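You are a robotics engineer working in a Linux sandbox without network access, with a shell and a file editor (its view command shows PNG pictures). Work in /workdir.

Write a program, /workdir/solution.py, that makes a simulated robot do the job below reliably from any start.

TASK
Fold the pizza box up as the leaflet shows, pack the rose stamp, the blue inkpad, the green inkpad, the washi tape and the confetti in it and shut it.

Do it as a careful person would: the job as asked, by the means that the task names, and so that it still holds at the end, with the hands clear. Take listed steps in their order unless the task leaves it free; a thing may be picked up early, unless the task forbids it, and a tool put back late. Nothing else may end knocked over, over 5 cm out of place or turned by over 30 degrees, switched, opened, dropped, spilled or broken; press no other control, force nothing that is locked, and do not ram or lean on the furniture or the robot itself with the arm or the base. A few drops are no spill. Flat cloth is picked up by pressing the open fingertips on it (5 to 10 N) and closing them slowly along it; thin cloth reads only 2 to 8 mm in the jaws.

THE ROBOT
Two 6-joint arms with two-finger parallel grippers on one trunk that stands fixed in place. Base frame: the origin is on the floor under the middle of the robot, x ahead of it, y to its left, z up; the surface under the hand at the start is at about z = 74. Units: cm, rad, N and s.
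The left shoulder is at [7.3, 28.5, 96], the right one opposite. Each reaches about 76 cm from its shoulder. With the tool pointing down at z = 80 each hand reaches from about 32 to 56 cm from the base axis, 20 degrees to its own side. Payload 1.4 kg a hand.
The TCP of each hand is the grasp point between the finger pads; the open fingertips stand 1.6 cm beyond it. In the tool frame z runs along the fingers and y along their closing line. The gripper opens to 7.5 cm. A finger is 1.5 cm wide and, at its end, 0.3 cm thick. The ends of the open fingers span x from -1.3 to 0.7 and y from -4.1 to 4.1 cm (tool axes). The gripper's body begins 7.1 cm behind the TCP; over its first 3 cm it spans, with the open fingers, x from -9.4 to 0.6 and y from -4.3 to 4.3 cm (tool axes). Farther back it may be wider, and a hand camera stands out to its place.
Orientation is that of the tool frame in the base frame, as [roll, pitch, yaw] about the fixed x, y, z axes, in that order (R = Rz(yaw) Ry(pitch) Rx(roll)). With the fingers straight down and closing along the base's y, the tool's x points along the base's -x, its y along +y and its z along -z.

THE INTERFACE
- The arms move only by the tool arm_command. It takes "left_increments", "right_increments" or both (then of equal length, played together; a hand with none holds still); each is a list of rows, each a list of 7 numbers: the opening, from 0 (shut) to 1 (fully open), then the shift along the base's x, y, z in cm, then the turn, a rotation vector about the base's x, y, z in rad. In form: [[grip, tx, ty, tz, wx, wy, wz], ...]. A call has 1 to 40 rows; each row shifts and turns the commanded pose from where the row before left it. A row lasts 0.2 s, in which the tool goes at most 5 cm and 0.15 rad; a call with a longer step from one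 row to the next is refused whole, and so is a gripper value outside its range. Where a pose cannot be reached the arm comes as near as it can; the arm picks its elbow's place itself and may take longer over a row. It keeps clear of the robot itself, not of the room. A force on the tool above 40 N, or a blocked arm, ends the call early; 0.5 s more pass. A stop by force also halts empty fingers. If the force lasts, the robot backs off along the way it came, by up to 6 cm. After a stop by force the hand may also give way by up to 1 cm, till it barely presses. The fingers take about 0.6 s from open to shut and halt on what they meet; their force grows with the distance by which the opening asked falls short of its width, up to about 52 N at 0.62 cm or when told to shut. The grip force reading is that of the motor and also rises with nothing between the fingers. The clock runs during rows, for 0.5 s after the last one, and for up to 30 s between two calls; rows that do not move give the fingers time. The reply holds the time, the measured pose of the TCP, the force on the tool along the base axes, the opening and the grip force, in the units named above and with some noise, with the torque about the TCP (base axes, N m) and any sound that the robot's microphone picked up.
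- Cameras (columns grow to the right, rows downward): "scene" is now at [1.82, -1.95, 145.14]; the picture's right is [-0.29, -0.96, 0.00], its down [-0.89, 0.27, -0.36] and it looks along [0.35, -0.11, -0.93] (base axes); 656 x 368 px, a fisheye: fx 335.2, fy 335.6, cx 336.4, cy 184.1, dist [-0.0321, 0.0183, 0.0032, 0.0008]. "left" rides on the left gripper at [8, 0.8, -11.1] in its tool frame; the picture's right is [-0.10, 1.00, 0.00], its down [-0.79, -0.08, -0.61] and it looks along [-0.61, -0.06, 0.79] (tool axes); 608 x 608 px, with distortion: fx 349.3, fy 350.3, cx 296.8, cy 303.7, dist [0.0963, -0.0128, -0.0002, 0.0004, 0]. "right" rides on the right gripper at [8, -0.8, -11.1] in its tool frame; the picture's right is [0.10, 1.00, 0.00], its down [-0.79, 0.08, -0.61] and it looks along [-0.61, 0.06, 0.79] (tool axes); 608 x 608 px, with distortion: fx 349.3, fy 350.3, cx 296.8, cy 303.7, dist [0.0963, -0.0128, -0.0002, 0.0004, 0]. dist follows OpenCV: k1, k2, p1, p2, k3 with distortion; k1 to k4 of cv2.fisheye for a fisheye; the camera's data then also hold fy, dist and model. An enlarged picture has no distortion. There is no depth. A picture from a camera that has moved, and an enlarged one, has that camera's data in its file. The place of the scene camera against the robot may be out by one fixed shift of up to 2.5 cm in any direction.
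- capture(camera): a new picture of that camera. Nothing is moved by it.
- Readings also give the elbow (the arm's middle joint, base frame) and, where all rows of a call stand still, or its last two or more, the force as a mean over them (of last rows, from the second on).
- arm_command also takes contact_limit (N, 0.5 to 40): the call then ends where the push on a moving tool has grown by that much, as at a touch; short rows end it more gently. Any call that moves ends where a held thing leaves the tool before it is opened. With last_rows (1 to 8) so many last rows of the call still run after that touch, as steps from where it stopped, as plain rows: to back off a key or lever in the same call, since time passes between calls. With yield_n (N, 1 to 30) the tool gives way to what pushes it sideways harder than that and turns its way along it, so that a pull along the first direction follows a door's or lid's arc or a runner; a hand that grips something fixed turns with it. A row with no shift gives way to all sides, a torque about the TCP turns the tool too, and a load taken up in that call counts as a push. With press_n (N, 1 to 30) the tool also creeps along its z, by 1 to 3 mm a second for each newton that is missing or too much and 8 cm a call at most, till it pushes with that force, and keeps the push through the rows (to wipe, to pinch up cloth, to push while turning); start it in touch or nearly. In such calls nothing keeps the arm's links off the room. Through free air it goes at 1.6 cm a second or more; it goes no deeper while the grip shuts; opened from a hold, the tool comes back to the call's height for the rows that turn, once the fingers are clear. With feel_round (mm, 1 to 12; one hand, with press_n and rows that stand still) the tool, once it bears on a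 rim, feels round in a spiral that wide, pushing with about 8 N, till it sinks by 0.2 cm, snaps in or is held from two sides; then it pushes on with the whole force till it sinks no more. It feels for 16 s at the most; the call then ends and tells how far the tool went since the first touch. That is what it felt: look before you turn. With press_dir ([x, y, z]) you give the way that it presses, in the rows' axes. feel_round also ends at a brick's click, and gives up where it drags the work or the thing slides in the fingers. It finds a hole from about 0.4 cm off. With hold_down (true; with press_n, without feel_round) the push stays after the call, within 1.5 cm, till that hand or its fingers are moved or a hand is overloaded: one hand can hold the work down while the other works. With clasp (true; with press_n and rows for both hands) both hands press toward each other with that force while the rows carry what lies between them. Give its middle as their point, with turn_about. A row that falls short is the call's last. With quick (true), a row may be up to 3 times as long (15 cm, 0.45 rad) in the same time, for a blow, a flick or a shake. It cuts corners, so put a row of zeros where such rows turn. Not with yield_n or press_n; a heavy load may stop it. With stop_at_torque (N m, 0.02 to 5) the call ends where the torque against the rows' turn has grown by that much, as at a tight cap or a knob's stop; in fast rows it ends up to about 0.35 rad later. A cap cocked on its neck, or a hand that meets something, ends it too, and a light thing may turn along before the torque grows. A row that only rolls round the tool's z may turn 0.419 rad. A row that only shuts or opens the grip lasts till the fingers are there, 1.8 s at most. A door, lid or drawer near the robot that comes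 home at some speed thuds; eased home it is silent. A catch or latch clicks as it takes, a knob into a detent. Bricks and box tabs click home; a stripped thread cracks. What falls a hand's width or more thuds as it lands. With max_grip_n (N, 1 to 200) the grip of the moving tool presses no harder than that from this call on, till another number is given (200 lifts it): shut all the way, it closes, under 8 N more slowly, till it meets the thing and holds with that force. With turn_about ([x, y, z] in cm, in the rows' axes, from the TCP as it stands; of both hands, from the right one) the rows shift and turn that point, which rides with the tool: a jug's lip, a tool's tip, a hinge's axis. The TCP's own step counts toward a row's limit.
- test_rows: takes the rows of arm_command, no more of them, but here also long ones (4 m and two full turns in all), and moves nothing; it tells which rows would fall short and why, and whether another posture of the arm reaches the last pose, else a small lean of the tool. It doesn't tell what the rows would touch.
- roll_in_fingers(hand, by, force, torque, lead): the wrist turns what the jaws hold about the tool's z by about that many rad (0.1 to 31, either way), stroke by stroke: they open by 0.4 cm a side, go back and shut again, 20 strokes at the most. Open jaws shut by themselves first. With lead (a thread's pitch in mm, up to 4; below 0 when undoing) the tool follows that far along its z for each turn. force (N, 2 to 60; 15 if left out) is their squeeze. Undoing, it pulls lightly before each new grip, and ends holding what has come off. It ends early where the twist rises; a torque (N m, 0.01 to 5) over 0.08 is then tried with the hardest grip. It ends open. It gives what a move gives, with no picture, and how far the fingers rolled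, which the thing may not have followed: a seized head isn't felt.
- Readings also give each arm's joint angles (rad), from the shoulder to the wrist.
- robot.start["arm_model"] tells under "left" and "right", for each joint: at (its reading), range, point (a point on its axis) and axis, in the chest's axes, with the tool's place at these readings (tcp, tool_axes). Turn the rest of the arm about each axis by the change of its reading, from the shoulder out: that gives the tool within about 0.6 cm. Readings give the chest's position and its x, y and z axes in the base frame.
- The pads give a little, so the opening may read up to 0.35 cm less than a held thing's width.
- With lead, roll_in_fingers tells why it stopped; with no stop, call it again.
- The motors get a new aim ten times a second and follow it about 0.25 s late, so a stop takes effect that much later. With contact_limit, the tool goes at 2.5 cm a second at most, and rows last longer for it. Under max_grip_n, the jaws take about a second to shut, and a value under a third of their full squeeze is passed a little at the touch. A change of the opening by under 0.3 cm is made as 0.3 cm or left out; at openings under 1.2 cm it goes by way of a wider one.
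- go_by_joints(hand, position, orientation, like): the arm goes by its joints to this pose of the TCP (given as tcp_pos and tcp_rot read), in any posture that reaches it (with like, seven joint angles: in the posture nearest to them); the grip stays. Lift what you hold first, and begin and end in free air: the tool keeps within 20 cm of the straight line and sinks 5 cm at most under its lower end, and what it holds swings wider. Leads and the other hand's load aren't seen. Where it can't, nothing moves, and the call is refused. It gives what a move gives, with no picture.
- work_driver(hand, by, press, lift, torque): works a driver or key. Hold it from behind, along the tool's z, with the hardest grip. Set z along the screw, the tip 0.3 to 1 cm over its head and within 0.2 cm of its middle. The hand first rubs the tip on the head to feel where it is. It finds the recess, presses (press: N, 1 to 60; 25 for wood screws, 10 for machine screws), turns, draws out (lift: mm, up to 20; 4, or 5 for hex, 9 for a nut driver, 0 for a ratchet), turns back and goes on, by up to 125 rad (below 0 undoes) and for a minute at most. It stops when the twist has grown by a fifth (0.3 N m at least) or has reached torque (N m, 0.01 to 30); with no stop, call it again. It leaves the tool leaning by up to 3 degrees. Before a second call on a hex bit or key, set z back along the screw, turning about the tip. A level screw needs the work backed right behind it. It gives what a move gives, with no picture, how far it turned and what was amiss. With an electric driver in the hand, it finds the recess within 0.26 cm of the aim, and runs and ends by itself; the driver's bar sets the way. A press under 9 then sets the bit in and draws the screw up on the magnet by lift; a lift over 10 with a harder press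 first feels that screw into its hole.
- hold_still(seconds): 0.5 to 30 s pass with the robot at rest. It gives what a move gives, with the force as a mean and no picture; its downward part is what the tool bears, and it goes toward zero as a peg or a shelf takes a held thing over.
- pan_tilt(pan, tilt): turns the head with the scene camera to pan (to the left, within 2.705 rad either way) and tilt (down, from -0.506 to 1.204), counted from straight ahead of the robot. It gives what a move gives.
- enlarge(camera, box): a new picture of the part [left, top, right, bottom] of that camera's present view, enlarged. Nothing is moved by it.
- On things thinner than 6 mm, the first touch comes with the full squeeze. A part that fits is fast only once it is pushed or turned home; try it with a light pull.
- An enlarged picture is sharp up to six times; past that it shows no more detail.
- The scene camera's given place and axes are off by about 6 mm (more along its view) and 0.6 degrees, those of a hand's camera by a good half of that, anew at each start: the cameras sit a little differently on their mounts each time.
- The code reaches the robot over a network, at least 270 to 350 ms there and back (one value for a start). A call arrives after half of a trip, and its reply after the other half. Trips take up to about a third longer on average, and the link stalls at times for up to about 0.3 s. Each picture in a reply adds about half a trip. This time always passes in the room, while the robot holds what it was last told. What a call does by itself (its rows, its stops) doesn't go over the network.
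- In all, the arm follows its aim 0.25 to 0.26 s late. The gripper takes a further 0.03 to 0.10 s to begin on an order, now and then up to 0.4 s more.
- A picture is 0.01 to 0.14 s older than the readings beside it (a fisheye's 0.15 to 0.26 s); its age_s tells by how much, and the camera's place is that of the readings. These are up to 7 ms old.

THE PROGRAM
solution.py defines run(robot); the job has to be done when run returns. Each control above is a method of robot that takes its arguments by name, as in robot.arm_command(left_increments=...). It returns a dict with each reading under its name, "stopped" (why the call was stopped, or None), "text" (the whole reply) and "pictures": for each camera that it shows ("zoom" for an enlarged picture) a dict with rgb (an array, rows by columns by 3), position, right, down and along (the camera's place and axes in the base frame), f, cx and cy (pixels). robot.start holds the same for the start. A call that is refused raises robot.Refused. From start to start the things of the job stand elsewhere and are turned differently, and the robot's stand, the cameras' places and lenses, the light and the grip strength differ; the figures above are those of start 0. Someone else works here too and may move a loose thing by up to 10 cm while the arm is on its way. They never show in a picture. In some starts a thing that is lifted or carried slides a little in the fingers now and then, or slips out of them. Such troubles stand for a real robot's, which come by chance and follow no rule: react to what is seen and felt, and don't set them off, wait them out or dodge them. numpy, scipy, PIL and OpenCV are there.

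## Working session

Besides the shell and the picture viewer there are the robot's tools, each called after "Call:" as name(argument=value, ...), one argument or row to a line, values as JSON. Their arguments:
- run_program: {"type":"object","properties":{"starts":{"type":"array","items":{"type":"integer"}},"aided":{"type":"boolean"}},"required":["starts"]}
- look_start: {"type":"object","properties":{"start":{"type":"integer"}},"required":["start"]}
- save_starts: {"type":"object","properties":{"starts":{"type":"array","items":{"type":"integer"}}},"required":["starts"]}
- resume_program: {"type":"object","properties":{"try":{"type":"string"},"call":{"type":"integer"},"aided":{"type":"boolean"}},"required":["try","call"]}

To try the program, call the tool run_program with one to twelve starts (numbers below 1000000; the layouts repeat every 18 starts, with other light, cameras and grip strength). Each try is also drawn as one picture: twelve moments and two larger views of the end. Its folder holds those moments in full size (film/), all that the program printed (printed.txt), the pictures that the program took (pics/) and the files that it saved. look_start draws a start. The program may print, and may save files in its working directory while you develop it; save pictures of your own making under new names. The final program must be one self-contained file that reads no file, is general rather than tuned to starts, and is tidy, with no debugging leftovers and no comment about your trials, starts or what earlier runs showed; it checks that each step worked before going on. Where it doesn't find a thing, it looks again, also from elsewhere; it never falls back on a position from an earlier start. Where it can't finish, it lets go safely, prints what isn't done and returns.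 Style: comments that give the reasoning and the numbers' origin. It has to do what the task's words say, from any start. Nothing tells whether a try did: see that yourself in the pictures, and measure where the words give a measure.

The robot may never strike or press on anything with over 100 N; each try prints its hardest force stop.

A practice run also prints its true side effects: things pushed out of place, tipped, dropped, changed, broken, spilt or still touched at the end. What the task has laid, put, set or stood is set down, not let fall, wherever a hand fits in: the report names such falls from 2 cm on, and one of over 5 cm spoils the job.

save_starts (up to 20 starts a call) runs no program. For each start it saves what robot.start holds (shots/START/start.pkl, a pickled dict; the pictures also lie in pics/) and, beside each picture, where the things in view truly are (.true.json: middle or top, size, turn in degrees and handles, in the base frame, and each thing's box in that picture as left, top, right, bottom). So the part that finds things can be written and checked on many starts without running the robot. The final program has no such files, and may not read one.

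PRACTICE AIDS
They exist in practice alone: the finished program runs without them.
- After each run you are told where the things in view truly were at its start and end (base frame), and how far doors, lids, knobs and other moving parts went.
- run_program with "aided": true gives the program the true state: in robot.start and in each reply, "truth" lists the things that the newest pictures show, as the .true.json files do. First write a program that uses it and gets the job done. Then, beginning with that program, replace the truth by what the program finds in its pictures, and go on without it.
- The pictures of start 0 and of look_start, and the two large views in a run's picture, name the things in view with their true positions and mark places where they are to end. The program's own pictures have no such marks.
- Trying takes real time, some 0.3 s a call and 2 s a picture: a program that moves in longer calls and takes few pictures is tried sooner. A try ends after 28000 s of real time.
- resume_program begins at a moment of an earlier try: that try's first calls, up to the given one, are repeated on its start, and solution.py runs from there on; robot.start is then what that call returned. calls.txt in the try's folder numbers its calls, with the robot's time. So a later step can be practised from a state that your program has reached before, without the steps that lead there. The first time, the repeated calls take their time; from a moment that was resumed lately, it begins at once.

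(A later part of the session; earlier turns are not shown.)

Call:
run_program(
  starts=[1,2,3,9,12,16,17,18,26,28,32,23],
  aided=true,
)

```text
start 1: the program ran to its end; ended at 1503 s after 664 calls; force stops 0; side effects: none; picture: runs/089_start1/film.png
truly, at the start (base frame, cm): pizza box middle [47.9, 20.4, 74.1], turned -9.0 degrees; rose stamp middle [43.2, -22.5, 75.4], turned 89.0 degrees; blue inkpad middle [36.1, -21.9, 75.3], turned 80.0 degrees; green inkpad middle [36.8, -14.7, 75.3], turned 87.0 degrees; washi tape middle [44.0, -15.4, 75.3], turned 84.0 degrees; confetti middle [50.8, -19.9, 75.4], turned 84.0 degrees; gift goods tray middle [43.6, -19.1, 74.6], turned 84.0 degrees; pizza box left front ear middle [35.8, 12.5, 74.1], turned to -0.0 degrees (shut 90.0, open 0.0); pizza box inner wall middle [45.4, 5.3, 74.1], turned to -0.0 degrees (shut 90.0, open 0.0); pizza box left side middle [37.3, 22.1, 74.1], turned to -0.0 degrees (shut 90.0, open 0.0); pizza box wall top middle [45.9, 8.0, 74.1], turned to -0.0 degrees (shut 90.0, open 0.0); pizza box front wall middle [46.3, 10.9, 74.1], turned to -0.0 degrees (shut 90.0, open 0.0); pizza box left back ear middle [38.8, 31.6, 74.1], turned to 0.0 degrees (shut 90.0, open 0.0); pizza box right front ear middle [56.9, 9.1, 74.1], turned to -0.0 degrees (shut 90.0, open 0.0); pizza box back wall middle [49.4, 29.9, 74.1], turned to -0.0 degrees (shut 90.0, open 0.0); pizza box right side middle [58.4, 18.7, 74.1], turned to -0.0 degrees (shut 90.0, open 0.0)
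truly, at the end (base frame, cm): pizza box middle [38.2, 4.5, 74.1], turned -4.0 degrees; folded cream t-shirt middle [61.2, -45.5, 77.1], turned -89.0 degrees; gift goods tray middle [43.6, -19.1, 74.6], turned 84.0 degrees
truly, parts that move: pizza box left front ear turns from 90 (shut) to 0 (open) degrees: -0 at the start, -8.4 to 167.7 on the way, 89.6 at the end; pizza box inner wall turns from 90 (shut) to 0 (open) degrees: -0 at the start, -0.1 to 105 on the way, 95.1 at the end; pizza box left side turns from 90 (shut) to 0 (open) degrees: -0 at the start, -0 to 140.1 on the way, 89.3 at the end; pizza box wall top turns from 90 (shut) to 0 (open) degrees: -0 at the start, -0.4 to 97.7 on the way, 84.1 at the end; pizza box front wall turns from 90 (shut) to 0 (open) degrees: -0 at the start, -2.2 to 90.5 on the way, 89.5 at the end; pizza box left back ear turns from 90 (shut) to 0 (open) degrees: 0 at the start, -8.4 to 167.6 on the way, 89.5 at the end; pizza box right front ear turns from 90 (shut) to 0 (open) degrees: -0 at the start, -5 to 164.4 on the way, 89.6 at the end; pizza box back wall turns from 90 (shut) to 0 (open) degrees: -0 at the start, -1.3 to 90.5 on the way, 87.6 at the end

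start 2: the program ran to its end; ended at 1464 s after 638 calls; force stops 2, the hardest at 40 N; side effects: none; picture: runs/089_start2/film.png
truly, at the start (base frame, cm): pizza box middle [45.4, 16.0, 74.1], turned 22.0 degrees; rose stamp middle [49.9, -10.6, 75.4], turned -85.0 degrees; pizza box inside top [45.4, 16.2, 74.2], turned 22.0 degrees; blue inkpad middle [57.1, -10.4, 75.3], turned -94.0 degrees; green inkpad middle [57.1, -17.6, 75.3], turned -87.0 degrees; washi tape middle [49.9, -17.7, 75.3], turned -90.0 degrees; confetti middle [42.7, -13.9, 75.4], turned -90.0 degrees; gift goods tray middle [49.9, -14.0, 74.6], turned -90.0 degrees; pizza box left side middle [35.5, 12.0, 74.1], turned to -0.0 degrees (shut 90.0, open 0.0); pizza box left front ear middle [39.2, 3.0, 74.1], turned to -0.0 degrees (shut 90.0, open 0.0); pizza box left back ear middle [31.9, 20.9, 74.1], turned to 0.0 degrees (shut 90.0, open 0.0); pizza box inner wall middle [51.2, 1.8, 74.1], turned to -0.0 degrees (shut 90.0, open 0.0); pizza box wall top middle [50.1, 4.4, 74.1], turned to -0.0 degrees (shut 90.0, open 0.0); pizza box front wall middle [49.1, 7.1, 74.1], turned to -0.0 degrees (shut 90.0, open 0.0); pizza box left lid wing middle [29.2, 30.1, 74.1], turned to 0.0 degrees (shut 90.0, open 0.0); pizza box back wall middle [41.8, 25.0, 74.1], turned to -0.0 degrees (shut 90.0, open 0.0)
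truly, at the end (base frame, cm): pizza box middle [38.7, 5.3, 74.1], turned 0.0 degrees; blue inkpad middle [33.8, 3.9, 75.2], turned 0.0 degrees; folded cream t-shirt middle [61.2, -45.5, 77.1], turned -89.0 degrees; folded cream t-shirt middle [61.5, -45.1, 75.0], turned -91.0 degrees
truly, parts that move: pizza box left side turns from 90 (shut) to 0 (open) degrees: -0 at the start, -0 to 141.3 on the way, 89.8 at the end; pizza box left front ear turns from 90 (shut) to 0 (open) degrees: -0 at the start, -11 to 168.1 on the way, 89.6 at the end; pizza box left back ear turns from 90 (shut) to 0 (open) degrees: 0 at the start, -11 to 167.6 on the way, 89.5 at the end; pizza box inner wall turns from 90 (shut) to 0 (open) degrees: -0 at the start, -0 to 103.8 on the way, 95.1 at the end; pizza box wall top turns from 90 (shut) to 0 (open) degrees: -0 at the start, -0.3 to 98.5 on the way, 84 at the end; pizza box front wall turns from 90 (shut) to 0 (open) degrees: -0 at the start, -3.3 to 90.5 on the way, 89.5 at the end; pizza box left lid wing turns from 90 (shut) to 0 (open) degrees: 0 at the start, 0 to 163.2 on the way, 90.6 at the end; pizza box back wall turns from 90 (shut) to 0 (open) degrees: -0 at the start, -1.3 to 90.5 on the way, 87.7 at the end

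start 3: the program ran to its end; ended at 1339 s after 589 calls; force stops 4, the hardest at 41 N; side effects: none; picture: runs/089_start3/film.png
truly, at the start (base frame, cm): pizza box middle [44.4, 13.5, 74.1], turned 3.0 degrees; rose stamp middle [38.9, -25.3, 75.4], turned 50.0 degrees; blue inkpad middle [33.7, -20.4, 75.3], turned 42.0 degrees; green inkpad middle [38.7, -15.3, 75.3], turned 49.0 degrees; washi tape middle [43.9, -20.3, 75.3], turned 45.0 degrees; confetti middle [46.4, -28.0, 75.4], turned 45.0 degrees; pizza box left front ear middle [34.3, 3.2, 74.1], turned to -0.0 degrees (shut 90.0, open 0.0); gift goods tray middle [41.3, -22.9, 74.6], turned 45.0 degrees; pizza box left side middle [33.7, 12.8, 74.1], turned to -0.0 degrees (shut 90.0, open 0.0); pizza box front wall middle [45.0, 3.8, 74.1], turned to -0.0 degrees (shut 90.0, open 0.0); pizza box wall top middle [45.1, 1.0, 74.1], turned to -0.0 degrees (shut 90.0, open 0.0); pizza box inner wall middle [45.3, -1.8, 74.1], turned to -0.0 degrees (shut 90.0, open 0.0); pizza box left back ear middle [33.1, 22.4, 74.1], turned to 0.0 degrees (shut 90.0, open 0.0); folded cream t-shirt middle [56.2, -50.5, 77.1], turned -89.0 degrees; pizza box back wall middle [43.8, 23.1, 74.1], turned to -0.0 degrees (shut 90.0, open 0.0); folded cream t-shirt middle [56.5, -50.1, 75.0], turned -91.0 degrees
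truly, at the end (base frame, cm): pizza box middle [37.1, 15.3, 74.1], turned 0.0 degrees; rose stamp middle [38.9, -25.3, 75.4], turned 50.0 degrees; pizza box inside top [37.1, 15.4, 74.3], turned 0.0 degrees; blue inkpad middle [33.7, -20.4, 75.3], turned 42.0 degrees; green inkpad middle [38.7, -15.3, 75.3], turned 49.0 degrees; washi tape middle [43.9, -20.3, 75.3], turned 45.0 degrees; confetti middle [46.4, -28.0, 75.4], turned 45.0 degrees; pizza box left lid wing middle [29.2, 34.4, 76.1], turned to 86.9 degrees (shut 90.0, open 0.0); pizza box lid flap middle [37.0, 42.7, 74.9], turned to 22.5 degrees (shut 90.0, open 0.0); pizza box lid middle [37.0, 34.2, 74.1], turned to 0.0 degrees (shut 90.0, open 0.0); pizza box right lid wing middle [44.9, 34.5, 76.1], turned to 84.6 degrees (shut 90.0, open 0.0); pizza box left back ear middle [31.7, 22.2, 76.7], turned to 87.4 degrees (shut 90.0, open 0.0); pizza box back wall middle [37.1, 25.0, 74.1], turned to -0.0 degrees (shut 90.0, open 0.0); folded cream t-shirt middle [56.2, -50.5, 77.1], turned -89.0 degrees; folded cream t-shirt middle [56.5, -50.1, 75.0], turned -91.0 degrees; gift goods tray middle [41.3, -22.9, 74.6], turned 45.0 degrees
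truly, parts that move: pizza box left front ear turns from 90 (shut) to 0 (open) degrees: -0 at the start, -8.5 to 167 on the way, 89.6 at the end; pizza box left side turns from 90 (shut) to 0 (open) degrees: -0 at the start, -0 to 140.1 on the way, 88.9 at the end; pizza box front wall turns from 90 (shut) to 0 (open) degrees: -0 at the start, -6.9 to 90.4 on the way, 89.5 at the end; pizza box wall top turns from 90 (shut) to 0 (open) degrees: -0 at the start, -0.4 to 93.8 on the way, 83.5 at the end; pizza box inner wall turns from 90 (shut) to 0 (open) degrees: -0 at the start, -0 to 110.2 on the way, 95.6 at the end; pizza box left back ear turns from 90 (shut) to 0 (open) degrees: 0 at the start, -8.5 to 167.9 on the way, 87.4 at the end; pizza box back wall turns from 90 (shut) to 0 (open) degrees: -0 at the start, -1.4 to 1.9 on the way, -0 at the end; pizza box left lid wing turns from 90 (shut) to 0 (open) degrees: 0 at the start, 0 to 161.8 on the way, 86.9 at the end

start 9: the program ran to its end; ended at 1310 s after 559 calls; force stops 0; side effects: none; picture: runs/089_start9/film.png
truly, at the start (base frame, cm): pizza box middle [39.2, 20.8, 74.1], turned -5.0 degrees; rose stamp middle [40.3, -10.1, 75.4], turned 1.0 degrees; pizza box inside top [39.2, 20.9, 74.2], turned -5.0 degrees; blue inkpad middle [40.6, -2.9, 75.3], turned -7.0 degrees; green inkpad middle [47.7, -3.3, 75.3], turned 0.0 degrees; washi tape middle [47.4, -10.5, 75.3], turned -4.0 degrees; confetti middle [43.2, -17.5, 75.4], turned -4.0 degrees; pizza box left front ear middle [27.8, 12.0, 74.1], turned to -0.0 degrees (shut 90.0, open 0.0); pizza box left side middle [28.5, 21.6, 74.1], turned to -0.0 degrees (shut 90.0, open 0.0); pizza box wall top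 middle [38.2, 8.3, 74.1], turned to -0.0 degrees (shut 90.0, open 0.0); pizza box front wall middle [38.4, 11.1, 74.1], turned to -0.0 degrees (shut 90.0, open 0.0); pizza box inner wall middle [38.0, 5.5, 74.1], turned to -0.0 degrees (shut 90.0, open 0.0); folded cream t-shirt middle [56.2, -40.5, 77.1], turned -89.0 degrees; folded cream t-shirt middle [56.5, -40.1, 75.0], turned -91.0 degrees; pizza box left back ear middle [29.3, 31.2, 74.1], turned to 0.0 degrees (shut 90.0, open 0.0); pizza box right front ear middle [49.1, 10.2, 74.1], turned to -0.0 degrees (shut 90.0, open 0.0)
truly, at the end (base frame, cm): pizza box middle [41.9, 15.3, 74.1], turned -6.0 degrees; rose stamp middle [40.3, -10.1, 75.4], turned 1.0 degrees; pizza box inside top [41.9, 15.5, 74.2], turned -6.0 degrees; blue inkpad middle [40.6, -2.9, 75.3], turned -7.0 degrees; green inkpad middle [47.7, -3.3, 75.3], turned 0.0 degrees; washi tape middle [47.4, -10.5, 75.3], turned -4.0 degrees; confetti middle [43.2, -17.5, 75.4], turned -4.0 degrees; pizza box left lid wing middle [34.2, 35.4, 74.1], turned to 0.6 degrees (shut 90.0, open 0.0); pizza box lid flap middle [44.6, 42.8, 74.5], turned to 8.9 degrees (shut 90.0, open 0.0); pizza box lid middle [43.8, 34.1, 74.1], turned to -0.0 degrees (shut 90.0, open 0.0); pizza box left back ear middle [37.3, 22.8, 76.7], turned to 86.2 degrees (shut 90.0, open 0.0); pizza box back wall middle [42.9, 24.9, 74.1], turned to 0.0 degrees (shut 90.0, open 0.0); pizza box right lid wing middle [53.4, 33.5, 74.1], turned to 0.6 degrees (shut 90.0, open 0.0); pizza box left side middle [33.8, 16.1, 76.7], turned to 89.7 degrees (shut 90.0, open 0.0); folded cream t-shirt middle [56.2, -40.5, 77.1], turned -89.0 degrees; pizza box right back ear middle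 [47.9, 21.8, 76.7], turned to 85.9 degrees (shut 90.0, open 0.0)
truly, parts that move: pizza box left front ear turns from 90 (shut) to 0 (open) degrees: -0 at the start, -7.9 to 166.8 on the way, 89.6 at the end; pizza box left side turns from 90 (shut) to 0 (open) degrees: -0 at the start, -0 to 139.8 on the way, 89.7 at the end; pizza box wall top turns from 90 (shut) to 0 (open) degrees: -0 at the start, -0.3 to 97.9 on the way, 83.8 at the end; pizza box front wall turns from 90 (shut) to 0 (open) degrees: -0 at the start, -3.2 to 90.4 on the way, 89.5 at the end; pizza box inner wall turns from 90 (shut) to 0 (open) degrees: -0 at the start, -0.1 to 108.8 on the way, 95.3 at the end; pizza box left back ear turns from 90 (shut) to 0 (open) degrees: 0 at the start, -7.8 to 166.2 on the way, 86.2 at the end; pizza box right front ear turns from 90 (shut) to 0 (open) degrees: -0 at the start, -8.2 to 160 on the way, 89.6 at the end; pizza box left lid wing turns from 90 (shut) to 0 (open) degrees: 0 at the start, 0 to 0.6 on the way, 0.6 at the end

start 12: the program ran to its end; ended at 1758 s after 788 calls; force stops 1, the hardest at 40 N; side effects: none; picture: runs/089_start12/film.png
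truly, at the start (base frame, cm): pizza box middle [31.8, 14.5, 74.1], turned -19.0 degrees; rose stamp middle [44.3, -18.0, 75.4], turned -176.0 degrees; pizza box inside top [31.9, 14.6, 74.2], turned -19.0 degrees; blue inkpad middle [44.3, -25.2, 75.3], turned 175.0 degrees; green inkpad middle [37.1, -25.1, 75.3], turned -178.0 degrees; washi tape middle [37.2, -17.9, 75.3], turned 179.0 degrees; confetti middle [41.1, -10.8, 75.4], turned 179.0 degrees; pizza box front wall middle [28.7, 5.3, 74.1], turned to -0.0 degrees (shut 90.0, open 0.0); pizza box wall top middle [27.8, 2.6, 74.1], turned to -0.0 degrees (shut 90.0, open 0.0); pizza box inner wall middle [26.9, -0.1, 74.1], turned to -0.0 degrees (shut 90.0, open 0.0); pizza box left front ear middle [18.6, 8.7, 74.1], turned to -0.0 degrees (shut 90.0, open 0.0); pizza box left side middle [21.7, 17.9, 74.1], turned to -0.0 degrees (shut 90.0, open 0.0); pizza box right front ear middle [38.8, 1.8, 74.1], turned to -0.0 degrees (shut 90.0, open 0.0); gift goods tray middle [40.9, -18.0, 74.6], turned 179.0 degrees; pizza box right side middle [42.0, 11.0, 74.1], turned to -0.0 degrees (shut 90.0, open 0.0); pizza box back wall middle [34.9, 23.6, 74.1], turned to -0.0 degrees (shut 90.0, open 0.0)
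truly, at the end (base frame, cm): pizza box middle [38.1, 4.9, 74.1], turned -2.0 degrees; folded cream t-shirt middle [51.2, -45.5, 77.1], turned -89.0 degrees; folded cream t-shirt middle [51.5, -45.1, 75.0], turned -91.0 degrees; gift goods tray middle [40.9, -18.0, 74.6], turned 178.0 degrees; pizza box left back ear middle [33.1, 11.9, 76.7], turned to 89.5 degrees (shut 90.0, open 0.0)
truly, parts that move: pizza box front wall turns from 90 (shut) to 0 (open) degrees: -0 at the start, -4 to 90.5 on the way, 89.5 at the end; pizza box wall top turns from 90 (shut) to 0 (open) degrees: -0 at the start, -0.4 to 98.1 on the way, 84.2 at the end; pizza box inner wall turns from 90 (shut) to 0 (open) degrees: -0 at the start, -0 to 108.5 on the way, 95 at the end; pizza box left front ear turns from 90 (shut) to 0 (open) degrees: -0 at the start, -13.9 to 168.4 on the way, 89.6 at the end; pizza box left side turns from 90 (shut) to 0 (open) degrees: -0 at the start, -0 to 142.7 on the way, 89.4 at the end; pizza box right front ear turns from 90 (shut) to 0 (open) degrees: -0 at the start, -10.6 to 163.2 on the way, 89.6 at the end; pizza box right side turns from 90 (shut) to 0 (open) degrees: -0 at the start, -0 to 141.1 on the way, 89.4 at the end; pizza box back wall turns from 90 (shut) to 0 (open) degrees: -0 at the start, -1.3 to 90.5 on the way, 87.7 at the end

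start 16: the program ran to its end; ended at 1320 s after 584 calls; force stops 0; side effects: none; picture: runs/089_start16/film.png
truly, at the start (base frame, cm): pizza box middle [42.8, 14.5, 74.1], turned 0.0 degrees; rose stamp middle [49.5, -10.6, 75.4], turned -85.0 degrees; blue inkpad middle [56.7, -10.4, 75.3], turned -94.0 degrees; green inkpad middle [56.7, -17.6, 75.3], turned -86.0 degrees; washi tape middle [49.5, -17.7, 75.3], turned -90.0 degrees; confetti middle [42.3, -14.0, 75.4], turned -90.0 degrees; pizza box left front ear middle [32.2, 4.8, 74.1], turned to -0.0 degrees (shut 90.0, open 0.0); pizza box left side middle [32.1, 14.5, 74.1], turned to -0.0 degrees (shut 90.0, open 0.0); pizza box front wall middle [42.8, 4.8, 74.1], turned to -0.0 degrees (shut 90.0, open 0.0); pizza box wall top middle [42.8, 2.0, 74.1], turned to -0.0 degrees (shut 90.0, open 0.0); pizza box inner wall middle [42.8, -0.8, 74.1], turned to -0.0 degrees (shut 90.0, open 0.0); pizza box left back ear middle [32.2, 24.1, 74.1], turned to 0.0 degrees (shut 90.0, open 0.0); pizza box back wall middle [42.8, 24.1, 74.1], turned to -0.0 degrees (shut 90.0, open 0.0); pizza box right front ear middle [53.5, 4.8, 74.1], turned to -0.0 degrees (shut 90.0, open 0.0); pizza box right side middle [53.6, 14.5, 74.1], turned to -0.0 degrees (shut 90.0, open 0.0); pizza box left lid wing middle [33.2, 33.7, 74.1], turned to 0.0 degrees (shut 90.0, open 0.0)
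truly, at the end (base frame, cm): pizza box middle [37.7, 4.7, 74.1], turned -1.0 degrees; blue inkpad middle [33.2, 3.1, 75.2], turned -1.0 degrees; green inkpad middle [38.8, 1.9, 75.2], turned -91.0 degrees; folded cream t-shirt middle [61.2, -45.5, 77.1], turned -89.0 degrees
truly, parts that move: pizza box left front ear turns from 90 (shut) to 0 (open) degrees: -0 at the start, -8.7 to 167.7 on the way, 89.6 at the end; pizza box left side turns from 90 (shut) to 0 (open) degrees: -0 at the start, -0 to 140.2 on the way, 89.2 at the end; pizza box front wall turns from 90 (shut) to 0 (open) degrees: -0 at the start, -2.4 to 90.5 on the way, 89.5 at the end; pizza box wall top turns from 90 (shut) to 0 (open) degrees: -0 at the start, -0.4 to 97.3 on the way, 83.9 at the end; pizza box inner wall turns from 90 (shut) to 0 (open) degrees: -0 at the start, -0.1 to 109.3 on the way, 95.2 at the end; pizza box left back ear turns from 90 (shut) to 0 (open) degrees: 0 at the start, -8.7 to 168.2 on the way, 89.5 at the end; pizza box back wall turns from 90 (shut) to 0 (open) degrees: -0 at the start, -0.9 to 90.5 on the way, 88.7 at the end; pizza box right front ear turns from 90 (shut) to 0 (open) degrees: -0 at the start, -9.8 to 165.4 on the way, 89.6 at the end

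start 17: the program ran to its end; ended at 1469 s after 659 calls; force stops 1, the hardest at 40 N; side effects: none; picture: runs/089_start17/film.png
truly, at the start (base frame, cm): pizza box middle [33.4, 18.1, 74.1], turned -10.0 degrees; rose stamp middle [30.9, -12.0, 75.4], turned -16.0 degrees; pizza box inside top [33.4, 18.2, 74.2], turned -10.0 degrees; blue inkpad middle [33.2, -5.2, 75.3], turned -24.0 degrees; green inkpad middle [40.0, -7.8, 75.3], turned -17.0 degrees; washi tape middle [37.5, -14.5, 75.3], turned -21.0 degrees; confetti middle [31.5, -20.0, 75.4], turned -21.0 degrees; gift goods tray middle [34.1, -13.2, 74.6], turned -21.0 degrees; pizza box front wall middle [31.7, 8.6, 74.1], turned to -0.0 degrees (shut 90.0, open 0.0); pizza box left front ear middle [21.1, 10.4, 74.1], turned to -0.0 degrees (shut 90.0, open 0.0); pizza box wall top middle [31.2, 5.8, 74.1], turned to -0.0 degrees (shut 90.0, open 0.0); pizza box inner wall middle [30.7, 3.0, 74.1], turned to -0.0 degrees (shut 90.0, open 0.0); pizza box left side middle [22.8, 20.0, 74.1], turned to -0.0 degrees (shut 90.0, open 0.0); pizza box right front ear middle [42.2, 6.7, 74.1], turned to -0.0 degrees (shut 90.0, open 0.0); pizza box right side middle [43.9, 16.2, 74.1], turned to -0.0 degrees (shut 90.0, open 0.0); pizza box left back ear middle [24.5, 29.4, 74.1], turned to 0.0 degrees (shut 90.0, open 0.0)
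truly, at the end (base frame, cm): pizza box middle [39.1, 5.8, 74.1], turned -7.0 degrees; rose stamp middle [39.2, 8.9, 75.2], turned -7.0 degrees; blue inkpad middle [35.0, 8.8, 75.2], turned -7.0 degrees; green inkpad middle [33.6, 3.9, 75.2], turned -97.0 degrees; folded cream t-shirt middle [51.2, -40.5, 77.1], turned -89.0 degrees; folded cream t-shirt middle [51.5, -40.1, 75.0], turned -91.0 degrees; pizza box left back ear middle [34.6, 13.2, 76.7], turned to 89.4 degrees (shut 90.0, open 0.0); gift goods tray middle [33.7, -14.1, 74.6], turned -18.0 degrees
truly, parts that move: pizza box front wall turns from 90 (shut) to 0 (open) degrees: -0 at the start, -1.9 to 90.5 on the way, 89.5 at the end; pizza box left front ear turns from 90 (shut) to 0 (open) degrees: -0 at the start, -10.3 to 167.6 on the way, 89.6 at the end; pizza box wall top turns from 90 (shut) to 0 (open) degrees: -0 at the start, -0.3 to 97.1 on the way, 84 at the end; pizza box inner wall turns from 90 (shut) to 0 (open) degrees: -0 at the start, -0 to 109.4 on the way, 95.2 at the end; pizza box left side turns from 90 (shut) to 0 (open) degrees: -0 at the start, -0 to 140.9 on the way, 89.2 at the end; pizza box right front ear turns from 90 (shut) to 0 (open) degrees: -0 at the start, -9.2 to 166.5 on the way, 89.6 at the end; pizza box right side turns from 90 (shut) to 0 (open) degrees: -0 at the start, -0 to 140.4 on the way, 89.2 at the end; pizza box left back ear turns from 90 (shut) to 0 (open) degrees: 0 at the start, -10.2 to 167.5 on the way, 89.4 at the end

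start 18: the program ran to its end; ended at 1637 s after 733 calls; force stops 2, the hardest at 40 N; side effects: none; picture: runs/089_start18/film.png
truly, at the start (base frame, cm): pizza box middle [31.7, 3.2, 74.1], turned -16.0 degrees; rose stamp middle [39.5, -20.6, 75.4], turned -85.0 degrees; pizza box inside top [31.8, 3.3, 74.2], turned -16.0 degrees; blue inkpad middle [46.7, -20.4, 75.3], turned -94.0 degrees; green inkpad middle [46.7, -27.6, 75.3], turned -86.0 degrees; washi tape middle [39.5, -27.7, 75.3], turned -90.0 degrees; confetti middle [32.3, -24.0, 75.4], turned -90.0 degrees; pizza box left side middle [21.4, 6.2, 74.1], turned to -0.0 degrees (shut 90.0, open 0.0); pizza box front wall middle [29.0, -6.1, 74.1], turned to -0.0 degrees (shut 90.0, open 0.0); pizza box left front ear middle [18.8, -3.1, 74.1], turned to -0.0 degrees (shut 90.0, open 0.0); pizza box wall top middle [28.2, -8.8, 74.1], turned to -0.0 degrees (shut 90.0, open 0.0); pizza box back wall middle [34.4, 12.5, 74.1], turned to -0.0 degrees (shut 90.0, open 0.0); pizza box left back ear middle [24.1, 15.4, 74.1], turned to 0.0 degrees (shut 90.0, open 0.0); pizza box inner wall middle [27.5, -11.5, 74.1], turned to -0.0 degrees (shut 90.0, open 0.0); pizza box right side middle [42.0, 0.2, 74.1], turned to -0.0 degrees (shut 90.0, open 0.0); pizza box right front ear middle [39.3, -9.1, 74.1], turned to -0.0 degrees (shut 90.0, open 0.0)
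truly, at the end (base frame, cm): pizza box middle [38.0, 4.6, 74.1], turned -4.0 degrees; folded cream t-shirt middle [51.2, -55.5, 77.1], turned -89.0 degrees; folded cream t-shirt middle [51.5, -55.0, 75.0], turned -91.0 degrees; gift goods tray middle [39.5, -24.1, 74.6], turned -90.0 degrees
truly, parts that move: pizza box left side turns from 90 (shut) to 0 (open) degrees: -0 at the start, -0 to 141.3 on the way, 90 at the end; pizza box front wall turns from 90 (shut) to 0 (open) degrees: -0 at the start, -5.3 to 90.5 on the way, 89.5 at the end; pizza box left front ear turns from 90 (shut) to 0 (open) degrees: -0 at the start, -11.1 to 166.7 on the way, 89.6 at the end; pizza box wall top turns from 90 (shut) to 0 (open) degrees: -0 at the start, -0.4 to 98 on the way, 83.8 at the end; pizza box back wall turns from 90 (shut) to 0 (open) degrees: -0 at the start, -1.1 to 90.5 on the way, 87.6 at the end; pizza box left back ear turns from 90 (shut) to 0 (open) degrees: 0 at the start, -11.1 to 167.2 on the way, 89.5 at the end; pizza box inner wall turns from 90 (shut) to 0 (open) degrees: -0 at the start, -0 to 110.7 on the way, 95.3 at the end; pizza box right side turns from 90 (shut) to 0 (open) degrees: -0 at the start, -0 to 140 on the way, 89.2 at the end

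start 26: the program ran to its end; ended at 157 s after 79 calls; force stops 0; side effects: none; picture: runs/089_start26/film.png
truly, at the start (base frame, cm): pizza box middle [46.4, 29.1, 74.1], turned 5.0 degrees; rose stamp middle [46.9, -9.3, 75.4], turned -179.0 degrees; pizza box inside top [46.4, 29.2, 74.2], turned 5.0 degrees; blue inkpad middle [46.6, -16.5, 75.3], turned 173.0 degrees; green inkpad middle [39.4, -16.1, 75.3], turned 180.0 degrees; washi tape middle [39.8, -8.9, 75.3], turned 176.0 degrees; confetti middle [43.9, -1.9, 75.4], turned 176.0 degrees; pizza box left front ear middle [36.6, 18.5, 74.1], turned to -0.0 degrees (shut 90.0, open 0.0); gift goods tray middle [43.5, -9.1, 74.6], turned 176.0 degrees; pizza box left side middle [35.8, 28.2, 74.1], turned to -0.0 degrees (shut 90.0, open 0.0); pizza box wall top middle [47.5, 16.6, 74.1], turned to -0.0 degrees (shut 90.0, open 0.0); pizza box front wall middle [47.3, 19.5, 74.1], turned to -0.0 degrees (shut 90.0, open 0.0); pizza box inner wall middle [47.8, 13.8, 74.1], turned to -0.0 degrees (shut 90.0, open 0.0); pizza box left back ear middle [35.0, 37.7, 74.1], turned to 0.0 degrees (shut 90.0, open 0.0); pizza box back wall middle [45.6, 38.7, 74.1], turned to -0.0 degrees (shut 90.0, open 0.0); pizza box right front ear middle [57.9, 20.4, 74.1], turned to -0.0 degrees (shut 90.0, open 0.0)
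truly, at the end (base frame, cm): pizza box middle [46.4, 29.1, 74.1], turned 5.0 degrees; rose stamp middle [46.9, -9.3, 75.4], turned -179.0 degrees; pizza box inside top [46.4, 29.2, 74.2], turned 5.0 degrees; green inkpad middle [39.4, -16.1, 75.3], turned 180.0 degrees; washi tape middle [39.8, -8.9, 75.3], turned 176.0 degrees; confetti middle [43.9, -1.9, 75.4], turned 176.0 degrees; pizza box left front ear middle [36.6, 18.5, 74.1], turned to -0.0 degrees (shut 90.0, open 0.0); pizza box wall top middle [47.5, 16.6, 74.1], turned to -0.0 degrees (shut 90.0, open 0.0); pizza box inner wall middle [47.8, 13.8, 74.1], turned to -0.0 degrees (shut 90.0, open 0.0); pizza box front wall middle [47.3, 19.5, 74.1], turned to -0.0 degrees (shut 90.0, open 0.0); pizza box left side middle [35.8, 28.2, 74.1], turned to -0.0 degrees (shut 90.0, open 0.0); pizza box right front ear middle [57.9, 20.4, 74.1], turned to -0.0 degrees (shut 90.0, open 0.0); pizza box left back ear middle [35.0, 37.7, 74.1], turned to 0.0 degrees (shut 90.0, open 0.0); pizza box right side middle [57.1, 30.0, 74.1], turned to -0.0 degrees (shut 90.0, open 0.0); pizza box back wall middle [45.6, 38.7, 74.1], turned to -0.0 degrees (shut 90.0, open 0.0); pizza box left lid wing middle [35.1, 47.3, 74.1], turned to 0.0 degrees (shut 90.0, open 0.0)
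truly, parts that move: pizza box left front ear turns from 90 (shut) to 0 (open) degrees: -0 at the start, -0 to -0 on the way, -0 at the end; pizza box left side turns from 90 (shut) to 0 (open) degrees: -0 at the start, -0 to -0 on the way, -0 at the end; pizza box wall top turns from 90 (shut) to 0 (open) degrees: -0 at the start, -0 to -0 on the way, -0 at the end; pizza box front wall turns from 90 (shut) to 0 (open) degrees: -0 at the start, -0 to -0 on the way, -0 at the end; pizza box inner wall turns from 90 (shut) to 0 (open) degrees: -0 at the start, -0 to -0 on the way, -0 at the end; pizza box left back ear turns from 90 (shut) to 0 (open) degrees: 0 at the start, 0 to 0 on the way, 0 at the end; pizza box back wall turns from 90 (shut) to 0 (open) degrees: -0 at the start, -0 to -0 on the way, -0 at the end; pizza box right front ear turns from 90 (shut) to 0 (open) degrees: -0 at the start, -0 to -0 on the way, -0 at the end

start 28: the program ran to its end; ended at 1631 s after 726 calls; force stops 0; side effects: none; picture: runs/089_start28/film.png
truly, at the start (base frame, cm): pizza box middle [42.7, 29.2, 74.1], turned 10.0 degrees; rose stamp middle [39.7, -5.4, 75.4], turned 89.0 degrees; pizza box inside top [42.7, 29.4, 74.2], turned 10.0 degrees; blue inkpad middle [32.5, -4.9, 75.3], turned 81.0 degrees; green inkpad middle [33.2, 2.2, 75.3], turned 88.0 degrees; washi tape middle [40.4, 1.6, 75.3], turned 84.0 degrees; confetti middle [47.2, -2.8, 75.4], turned 84.0 degrees; gift goods tray middle [40.0, -2.1, 74.6], turned 84.0 degrees; pizza box left side middle [32.2, 27.3, 74.1], turned to -0.0 degrees (shut 90.0, open 0.0); pizza box left front ear middle [34.0, 17.7, 74.1], turned to -0.0 degrees (shut 90.0, open 0.0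); pizza box left back ear middle [30.5, 36.7, 74.1], turned to 0.0 degrees (shut 90.0, open 0.0); pizza box front wall middle [44.5, 19.7, 74.1], turned to -0.0 degrees (shut 90.0, open 0.0); pizza box wall top middle [45.0, 16.9, 74.1], turned to -0.0 degrees (shut 90.0, open 0.0); pizza box inner wall middle [45.5, 14.1, 74.1], turned to -0.0 degrees (shut 90.0, open 0.0); pizza box back wall middle [41.0, 38.7, 74.1], turned to -0.0 degrees (shut 90.0, open 0.0); pizza box left lid wing middle [29.7, 46.3, 74.1], turned to 0.0 degrees (shut 90.0, open 0.0)
truly, at the end (base frame, cm): pizza box middle [38.5, 14.8, 74.1], turned 1.0 degrees; rose stamp middle [37.9, 18.2, 75.2], turned 91.0 degrees; pizza box inside top [38.5, 15.0, 74.2], turned 1.0 degrees; washi tape middle [39.2, 12.0, 75.1], turned -64.0 degrees; confetti middle [43.3, 15.9, 75.2], turned 116.0 degrees; pizza box left back ear middle [33.0, 21.5, 76.7], turned to 89.5 degrees (shut 90.0, open 0.0); pizza box back wall middle [38.3, 22.0, 76.7], turned to 87.6 degrees (shut 90.0, open 0.0); folded cream t-shirt middle [56.2, -35.5, 77.1], turned -89.0 degrees; pizza box right back ear middle [43.7, 21.8, 76.7], turned to 89.4 degrees (shut 90.0, open 0.0); pizza box left lid wing middle [30.8, 15.0, 77.4], turned to 89.8 degrees (shut 90.0, open 0.0); pizza box lid middle [38.5, 15.5, 79.3], turned to 92.0 degrees (shut 90.0, open 0.0); pizza box left side middle [30.4, 14.7, 76.7], turned to 89.2 degrees (shut 90.0, open 0.0); folded cream t-shirt middle [56.5, -35.0, 75.0], turned -91.0 degrees
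truly, parts that move: pizza box left side turns from 90 (shut) to 0 (open) degrees: -0 at the start, -0 to 140.9 on the way, 89.2 at the end; pizza box left front ear turns from 90 (shut) to 0 (open) degrees: -0 at the start, -10.3 to 167.8 on the way, 89.6 at the end; pizza box left back ear turns from 90 (shut) to 0 (open) degrees: 0 at the start, -10.3 to 167.6 on the way, 89.5 at the end; pizza box front wall turns from 90 (shut) to 0 (open) degrees: -0 at the start, -1.3 to 90.5 on the way, 89.5 at the end; pizza box wall top turns from 90 (shut) to 0 (open) degrees: -0 at the start, -0.7 to 97.9 on the way, 83.8 at the end; pizza box inner wall turns from 90 (shut) to 0 (open) degrees: -0 at the start, -0.7 to 109.9 on the way, 95.3 at the end; pizza box back wall turns from 90 (shut) to 0 (open) degrees: -0 at the start, -1.2 to 90.5 on the way, 87.6 at the end; pizza box left lid wing turns from 90 (shut) to 0 (open) degrees: 0 at the start, 0 to 164.3 on the way, 89.8 at the end

start 32: the program ran to its end; ended at 1560 s after 697 calls; force stops 1, the hardest at 40 N; side effects: none; picture: runs/089_start32/film.png
truly, at the start (base frame, cm): pizza box middle [32.3, 19.2, 74.1], turned -8.0 degrees; rose stamp middle [38.6, -7.1, 75.4], turned -108.0 degrees; pizza box inside top [32.4, 19.4, 74.2], turned -8.0 degrees; blue inkpad middle [45.4, -9.7, 75.3], turned -117.0 degrees; green inkpad middle [42.5, -16.3, 75.3], turned -109.0 degrees; washi tape middle [35.9, -13.6, 75.3], turned -113.0 degrees; confetti middle [30.7, -7.4, 75.4], turned -113.0 degrees; pizza box right side middle [42.9, 17.7, 74.1], turned to -0.0 degrees (shut 90.0, open 0.0); gift goods tray middle [37.3, -10.2, 74.6], turned -113.0 degrees; pizza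 box back wall middle [33.7, 28.8, 74.1], turned to -0.0 degrees (shut 90.0, open 0.0); pizza box right back ear middle [44.3, 27.2, 74.1], turned to 0.0 degrees (shut 90.0, open 0.0); pizza box front wall middle [30.9, 9.7, 74.1], turned to -0.0 degrees (shut 90.0, open 0.0); pizza box right front ear middle [41.5, 8.1, 74.1], turned to -0.0 degrees (shut 90.0, open 0.0); pizza box wall top middle [30.5, 6.8, 74.1], turned to -0.0 degrees (shut 90.0, open 0.0); pizza box left side middle [21.7, 20.8, 74.1], turned to -0.0 degrees (shut 90.0, open 0.0); pizza box left back ear middle [23.1, 30.2, 74.1], turned to 0.0 degrees (shut 90.0, open 0.0)
truly, at the end (base frame, cm): pizza box middle [38.0, 5.8, 74.1], turned -8.0 degrees; rose stamp middle [38.4, 8.9, 75.2], turned -98.0 degrees; pizza box inside top [38.0, 6.0, 74.2], turned -8.0 degrees; washi tape middle [38.4, 3.1, 75.1], turned -86.0 degrees; confetti middle [42.7, 6.5, 75.2], turned -28.0 degrees; folded cream t-shirt middle [51.2, -40.5, 77.1], turned -89.0 degrees; folded cream t-shirt middle [51.5, -40.1, 75.0], turned -91.0 degrees; pizza box left back ear middle [33.8, 13.3, 76.7], turned to 89.5 degrees (shut 90.0, open 0.0)
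truly, parts that move: pizza box right side turns from 90 (shut) to 0 (open) degrees: -0 at the start, -0 to 141 on the way, 89.2 at the end; pizza box back wall turns from 90 (shut) to 0 (open) degrees: -0 at the start, -1 to 90.5 on the way, 87.6 at the end; pizza box right back ear turns from 90 (shut) to 0 (open) degrees: 0 at the start, -6.4 to 164.4 on the way, 89.4 at the end; pizza box front wall turns from 90 (shut) to 0 (open) degrees: -0 at the start, -3.7 to 90.5 on the way, 89.5 at the end; pizza box right front ear turns from 90 (shut) to 0 (open) degrees: -0 at the start, -6.2 to 160.9 on the way, 89.6 at the end; pizza box wall top turns from 90 (shut) to 0 (open) degrees: -0 at the start, -0.3 to 98.3 on the way, 84.1 at the end; pizza box left side turns from 90 (shut) to 0 (open) degrees: -0 at the start, -0 to 141.3 on the way, 90.4 at the end; pizza box left back ear turns from 90 (shut) to 0 (open) degrees: 0 at the start, -10.9 to 167.7 on the way, 89.5 at the end

start 23: the program ran to its end; ended at 1351 s after 605 calls; force stops 0; side effects: none; picture: runs/089_start23/film.png
truly, at the start (base frame, cm): pizza box middle [37.0, 19.5, 74.1], turned 3.0 degrees; rose stamp middle [45.7, -8.8, 75.4], turned -82.0 degrees; pizza box inside top [37.0, 19.7, 74.2], turned 3.0 degrees; blue inkpad middle [52.9, -8.3, 75.3], turned -91.0 degrees; green inkpad middle [53.2, -15.5, 75.3], turned -84.0 degrees; washi tape middle [46.0, -15.9, 75.3], turned -87.0 degrees; confetti middle [38.7, -12.6, 75.4], turned -87.0 degrees; pizza box left front ear middle [26.8, 9.2, 74.1], turned to -0.0 degrees (shut 90.0, open 0.0); pizza box front wall middle [37.5, 9.9, 74.1], turned to -0.0 degrees (shut 90.0, open 0.0); pizza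 box wall top middle [37.7, 7.0, 74.1], turned to -0.0 degrees (shut 90.0, open 0.0); pizza box inner wall middle [37.8, 4.2, 74.1], turned to -0.0 degrees (shut 90.0, open 0.0); pizza box left side middle [26.3, 18.9, 74.1], turned to -0.0 degrees (shut 90.0, open 0.0); gift goods tray middle [45.9, -12.2, 74.6], turned -87.0 degrees; pizza box right front ear middle [48.2, 10.4, 74.1], turned to -0.0 degrees (shut 90.0, open 0.0); pizza box right side middle [47.7, 20.1, 74.1], turned to -0.0 degrees (shut 90.0, open 0.0); pizza box left back ear middle [25.8, 28.5, 74.1], turned to 0.0 degrees (shut 90.0, open 0.0)
truly, at the end (base frame, cm): pizza box middle [38.5, 4.4, 74.1], turned -3.0 degrees; blue inkpad middle [33.7, 7.2, 75.2], turned -3.0 degrees; folded cream t-shirt middle [56.2, -40.5, 77.1], turned -89.0 degrees; folded cream t-shirt middle [56.5, -40.1, 75.0], turned -91.0 degrees
truly, parts that move: pizza box left front ear turns from 90 (shut) to 0 (open) degrees: -0 at the start, -10 to 166.8 on the way, 89.6 at the end; pizza box front wall turns from 90 (shut) to 0 (open) degrees: -0 at the start, -4.4 to 90.5 on the way, 89.5 at the end; pizza box wall top turns from 90 (shut) to 0 (open) degrees: -0 at the start, -0.3 to 98.6 on the way, 84 at the end; pizza box inner wall turns from 90 (shut) to 0 (open) degrees: -0 at the start, -0 to 108.8 on the way, 95.1 at the end; pizza box left side turns from 90 (shut) to 0 (open) degrees: -0 at the start, -0 to 140.8 on the way, 89.9 at the end; pizza box right front ear turns from 90 (shut) to 0 (open) degrees: -0 at the start, -7.6 to 162 on the way, 89.6 at the end; pizza box right side turns from 90 (shut) to 0 (open) degrees: -0 at the start, -0 to 142.1 on the way, 89.6 at the end; pizza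 box left back ear turns from 90 (shut) to 0 (open) degrees: 0 at the start, -10 to 168.1 on the way, 89.5 at the end
```

```bash
cd /workdir; for d in runs/089_start*; do echo "## $d: $(grep -E 'not done|folded, packed|Error' $d/log.txt)"; grep -E "trying again|ROUTE|while letting" $d/log.txt | cut -c1-90 | sort | uniq -c | sort -rn; done; sed -n 1,25p runs/089_start26/log.txt | cut -c1-160
```

```text
## runs/089_start1: the box is folded, packed and shut
## runs/089_start12: the box is folded, packed and shut
      3 trying again: the left hand can't reach [48.8 16.  82.1]
      1 trying again: stopped in row 5 (left hand): the force on the tool passed its limit at 40 N
      1 trying again: a pose is out of reach
## runs/089_start16: the box is folded, packed and shut
      1 trying again: the rose stamp is no longer where it was
## runs/089_start17: the box is folded, packed and shut
      1 trying again: the left hand can't reach [50.4 20.  82.4]
      1 trying again: the blue inkpad is no longer where it was
      1 trying again: stopped in row 8 (left hand): the force on the tool passed its limit at 40 N
## runs/089_start18: the box is folded, packed and shut
      3 trying again: the jaws missed the ear
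      1 trying again: the rose stamp is no longer where it was
      1 trying again: stopped in row 6 (left hand): the force on the tool passed its limit at 40 N
      1 trying again: stopped in row 1 (left hand): the force on the tool passed its limit at 40 N
## runs/089_start2: the box is folded, packed and shut
      1 trying again: stopped in row 9 (left hand): the force on the tool passed its limit at 40 N
      1 trying again: stopped in row 7 (left hand): the force on the tool passed its limit at 40 N
## runs/089_start23: the box is folded, packed and shut
      1 trying again: the left hand can't reach [50.4 17.8 82.3]
## runs/089_start26: the trouble keeps coming back; not done: finding the box, the side walls, the ears, the front wall, the wings, flap and back wall, packing, shutting the lid
      4 trying again: the right hand doesn't see the box where it should be
## runs/089_start28: the box is folded, packed and shut
## runs/089_start3: the crease of the wingR doesn't hold; not done: the wings, flap and back wall, packing, shutting the lid
      1 trying again: stopped in row 8 (left hand): the force on the tool passed its limit at 41 N
      1 trying again: stopped in row 7 (left hand): the force on the tool passed its limit at 40 N
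      1 trying again: stopped in row 6 (left hand): the force on the tool passed its limit at 40 N
      1 trying again: stopped in row 5 (left hand): the force on the tool passed its limit at 40 N
## runs/089_start32: the box is folded, packed and shut
      1 trying again: the left hand can't reach [50.4 21.5 82.4]
      1 trying again: stopped in row 8 (left hand): the force on the tool passed its limit at 40 N
## runs/089_start9: the crease of the flap doesn't hold; not done: the wings, flap and back wall, packing, shutting the lid
      1 trying again: the jaws missed the card
0/0 ===== find_blank |  [46.4 29.1 5] z74.1
   see#4 right False [68 196 -8]  [-1.1 -0.9 -0.4]
   see#5 right False [70 196 -2]  [-1.1 -0.9 -0.4]
trying again: the right hand doesn't see the box where it should be
   see#11 right False [68 195 -8]  [-1.2 -0.9 -0.3]
   see#12 right False [70 195 -2]  [-1.2 -0.9 -0.3]
trying again: the right hand doesn't see the box where it should be
   see#18 right False [62 195 -13]  [-1.3 -0.8 -0.3]
   see#19 right False [68 194 -4]  [-1.3 -0.8 -0.3]
trying again: the right hand doesn't see the box where it should be
   see#25 right False [49 186 -24]  [-1.3 -0.8 -0.3]
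   see#26 right False [70 195 -3]  [-1.3 -0.8 -0.3]
trying again: the right hand doesn't see the box where it should be
the trouble keeps coming back; not done: finding the box, the side walls, the ears, the front wall, the wings, flap and back wall, packing, shutting the lid
155/78 END |  [46.4 29.1 5] z74.1
```

```bash
cd /workdir; python mont.py 3 500 runs/089_start26/see003.jpg runs/089_start26/see004.jpg runs/089_start26/see005.jpg; cat mont.py; sed -n '/===== fold_back/,$p' runs/089_start9/log.txt | grep -v "touch" | sed 's/back=-*0 //; s/lid=-*0 //' | cut -c1-140 | head -60
```

```text
import sys,cv2,numpy as np,glob,os
def mont(files,out,cols=3,h=None):
    ims=[cv2.imread(f) for f in files]
    H=h or max(i.shape[0] for i in ims)
    ims=[cv2.resize(i,None,fx=H/max(i.shape[:2]),fy=H/max(i.shape[:2]),interpolation=cv2.INTER_AREA) for i in ims]
    H=max(i.shape[0] for i in ims);W=max(i.shape[1] for i in ims)
    cols=min(cols,len(ims)); rows=(len(ims)+cols-1)//cols
    M=np.zeros((rows*H,cols*W,3),np.uint8)
    for k,(i,f) in enumerate(zip(ims,files)):
        y,x=k//cols*H,k%cols*W
        M[y:y+i.shape[0],x:x+i.shape[1]]=i
        cv2.putText(M,os.path.basename(f)[:-4],(x+4,y+16),0,.5,(0,255,255),1)
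    cv2.imwrite(out,M)
if __name__=='__main__':
    mont(sys.argv[3:],'w/m.png',int(sys.argv[1]),int(sys.argv[2]))
925/386 ===== fold_back | wingL=0 flap=0 wingR=0 [41.6 14.1 -6] z74.1
925/386 angle flap -0.15 | wingL=0 flap=0 wingR=0 [41.6 14.1 -6] z74.1
925/386 style flap [-1 0 0 40] 0.45 | wingL=0 flap=0 wingR=0 [41.6 14.1 -6] z74.1
941/392 lift 5.65 [[0.26 -0.2] [-5.39 -0.38]] 40 0 | wingL=0 flap=0 wingR=0 [41.7 14.7 -6] z74.1
944/393 lifted 3.75 | wingL=0 flap=0 wingR=0 [41.7 14.7 -6] z74.1
950/397 angle flap 1.46 | wingL=0 flap=0 wingR=0 [41.7 14.8 -6] z74.1
950/397 style flap [-1 0 0 40] 0.45 | wingL=0 flap=0 wingR=0 [41.7 14.8 -6] z74.1
966/403 lift 5.6 [[0.07 -0.2] [-5.53 -0.39]] 40 0 | wingL=0 flap=0 wingR=0 [41.8 15.4 -6] z74.1
968/404 lifted 3.88 | wingL=0 flap=1 wingR=0 [41.9 15.5 -6] z74.1
974/408 angle flap 2.85 | wingL=0 flap=1 wingR=0 [41.9 15.5 -6] z74.1
974/408 style flap [-1 0 0 40] 0.45 | wingL=0 flap=1 wingR=0 [41.9 15.5 -6] z74.1
990/414 lift 5.53 [[0 -0.22] [-5.52 -0.42]] 40 0 | wingL=0 flap=1 wingR=1 [41.9 16.3 -6] z74.1
992/415 lifted 3.77 | wingL=0 flap=4 wingR=1 [41.9 16.3 -6] z74.1
998/419 angle flap 4.71 | wingL=0 flap=4 wingR=1 [41.9 16.1 -6] z74.1
998/419 settle [40.24 17.22 -0.06] 4.24 [40 15.25 -0.04] 0.03 | wingL=0 flap=4 wingR=1 [41.9 16.1 -6] z74.1
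998/419 style sideL [1 0 0 0 0] 0.82 | wingL=0 flap=4 wingR=1 [41.9 16.1 -6] z74.1
1010/423 pinch 0.17 0 [0] 0 | wingL=0 flap=4 wingR=1 [42.1 16 -7] z74.3
1020/428 style flap [-1 0 0 40] 0.45 | wingL=0 flap=4 wingR=1 [41.5 14.3 -5] z74.1
1036/434 lift 5.38 [[0.15 -0.19] [-5.23 -0.37]] 40 0 | wingL=0 flap=4 wingR=0 [41.6 14.9 -5] z74.1
1038/435 lifted 3.65 | wingL=0 flap=4 wingR=1 [41.6 14.7 -5] z74.1
1044/439 angle flap 5.11 | wingL=0 flap=4 wingR=1 [41.6 14.7 -5] z74.1
1044/439 style flap [-1 0 0 40] 0.45 | wingL=0 flap=4 wingR=1 [41.6 14.7 -5] z74.1
1060/445 lift 5.4 [[0.09 -0.19] [-5.3 -0.38]] 40 0 | wingL=0 flap=6 wingR=1 [41.6 15.4 -5] z74.1
1063/446 lifted 3.73 | wingL=0 flap=6 wingR=1 [41.6 15.2 -6] z74.1
1068/450 angle flap 6.98 | wingL=0 flap=6 wingR=1 [41.6 15.1 -6] z74.1
1068/450 style flap [-1 0 0 40] 0.45 | wingL=0 flap=6 wingR=1 [41.6 15.1 -6] z74.1
1084/456 lift 5.72 [[0.27 -0.2] [-5.45 -0.39]] 40 0 | wingL=0 flap=6 wingR=1 [41.6 15.7 -6] z74.1
1087/457 lifted 3.77 | wingL=0 flap=6 wingR=1 [41.6 15.5 -6] z74.1
1093/461 angle flap 7.13 | wingL=0 flap=6 wingR=1 [41.6 15.5 -6] z74.1
1093/461 style flap [-1 0 0 40] 0.45 | wingL=0 flap=6 wingR=1 [41.6 15.5 -6] z74.1
1109/467 lift 5.33 [[0.1 -0.21] [-5.22 -0.4]] 40 0 | wingL=0 flap=6 wingR=1 [41.7 16 -6] z74.1
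1111/468 lifted 3.65 | wingL=0 flap=7 wingR=1 [41.7 15.9 -6] z74.1
1117/472 angle flap 7.91 | wingL=0 flap=7 wingR=1 [41.7 15.9 -6] z74.1
1117/472 style flap [-1 0 0 40] 0.45 | wingL=0 flap=7 wingR=1 [41.7 15.9 -6] z74.1
1133/478 lift 5.22 [[-0.09 -0.2] [-5.3 -0.38]] 40 0 | wingL=0 flap=7 wingR=1 [41.7 16.5 -6] z74.1
1136/479 lifted 3.5 | wingL=0 flap=6 wingR=1 [41.7 16.2 -6] z74.1
1142/483 angle flap 7 | wingL=0 flap=6 wingR=1 [41.7 16.3 -6] z74.1
1142/483 style flap [-1 0 0 40] 0.45 | wingL=0 flap=6 wingR=1 [41.7 16.3 -6] z74.1
1158/489 lift 5.3 [[-0.06 -0.2] [-5.36 -0.38]] 40 0 | wingL=0 flap=8 wingR=1 [41.8 17 -6] z74.1
1160/490 lifted 3.62 | wingL=0 flap=7 wingR=1 [41.8 16.7 -6] z74.1
1166/494 angle flap 7.59 | wingL=0 flap=7 wingR=1 [41.8 16.6 -6] z74.1
1166/494 style flap [-1 0 0 40] 0.45 | wingL=0 flap=7 wingR=1 [41.8 16.6 -6] z74.1
1182/500 lift 5.45 [[-0.11 -0.23] [-5.56 -0.4]] 40 0 | wingL=0 flap=8 wingR=1 [41.9 17.4 -6] z74.1
1184/501 lifted 3.73 | wingL=0 flap=8 wingR=1 [41.9 17.2 -6] z74.1
1190/505 angle flap 9.01 | wingL=0 flap=8 wingR=1 [41.9 17.2 -6] z74.1
1190/505 settle [40.15 18.26 -0.07] 5.45 [40 15.25 -0.04] 0.03 | wingL=0 flap=8 wingR=1 [41.9 17.2 -6] z74.1
1190/505 style sideL [1 0 0 0 0] 0.83 | wingL=0 flap=8 wingR=1 [41.9 17.2 -6] z74.1
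1202/509 pinch 0.17 0 [0] 0 | wingL=0 flap=8 wingR=1 [42.1 17 -7] z74.1
1211/514 style flap [-1 0 0 40] 0.45 | wingL=0 flap=8 wingR=1 [41.8 14 -5] z74.1
1228/520 lift 5.42 [[0.02 -0.2] [-5.4 -0.39]] 40 0 | wingL=0 flap=9 wingR=1 [41.8 14.7 -5] z74.1
1230/521 lifted 3.73 | wingL=0 flap=9 wingR=1 [41.8 14.5 -5] z74.1
1236/525 angle flap 9.07 | wingL=0 flap=9 wingR=1 [41.8 14.5 -5] z74.1
1236/525 style flap [-1 0 0 40] 0.45 | wingL=0 flap=9 wingR=1 [41.8 14.5 -5] z74.1
1252/531 lift 5.28 [[-0.03 -0.22] [-5.3 -0.4]] 40 0 | wingL=0 flap=9 wingR=1 [41.8 15.2 -5] z74.1
1254/532 lifted 3.58 | wingL=0 flap=9 wingR=1 [41.8 14.9 -5] z74.1
1260/536 angle flap 9.7 | wingL=0 flap=9 wingR=1 [41.8 15 -5] z74.1
1260/536 style flap [-1 0 0 40] 0.45 | wingL=0 flap=9 wingR=1 [41.8 15 -5] z74.1
1276/542 lift 5.25 [[-0.04 -0.19] [-5.29 -0.38]] 40 0 | wingL=1 flap=10 wingR=1 [41.9 15.6 -5] z74.1
1278/543 lifted 3.62 | wingL=1 flap=9 wingR=1 [41.9 15.2 -6] z74.1
1284/547 angle flap 9.15 | wingL=1 flap=9 wingR=1 [41.9 15.2 -5] z74.1
```

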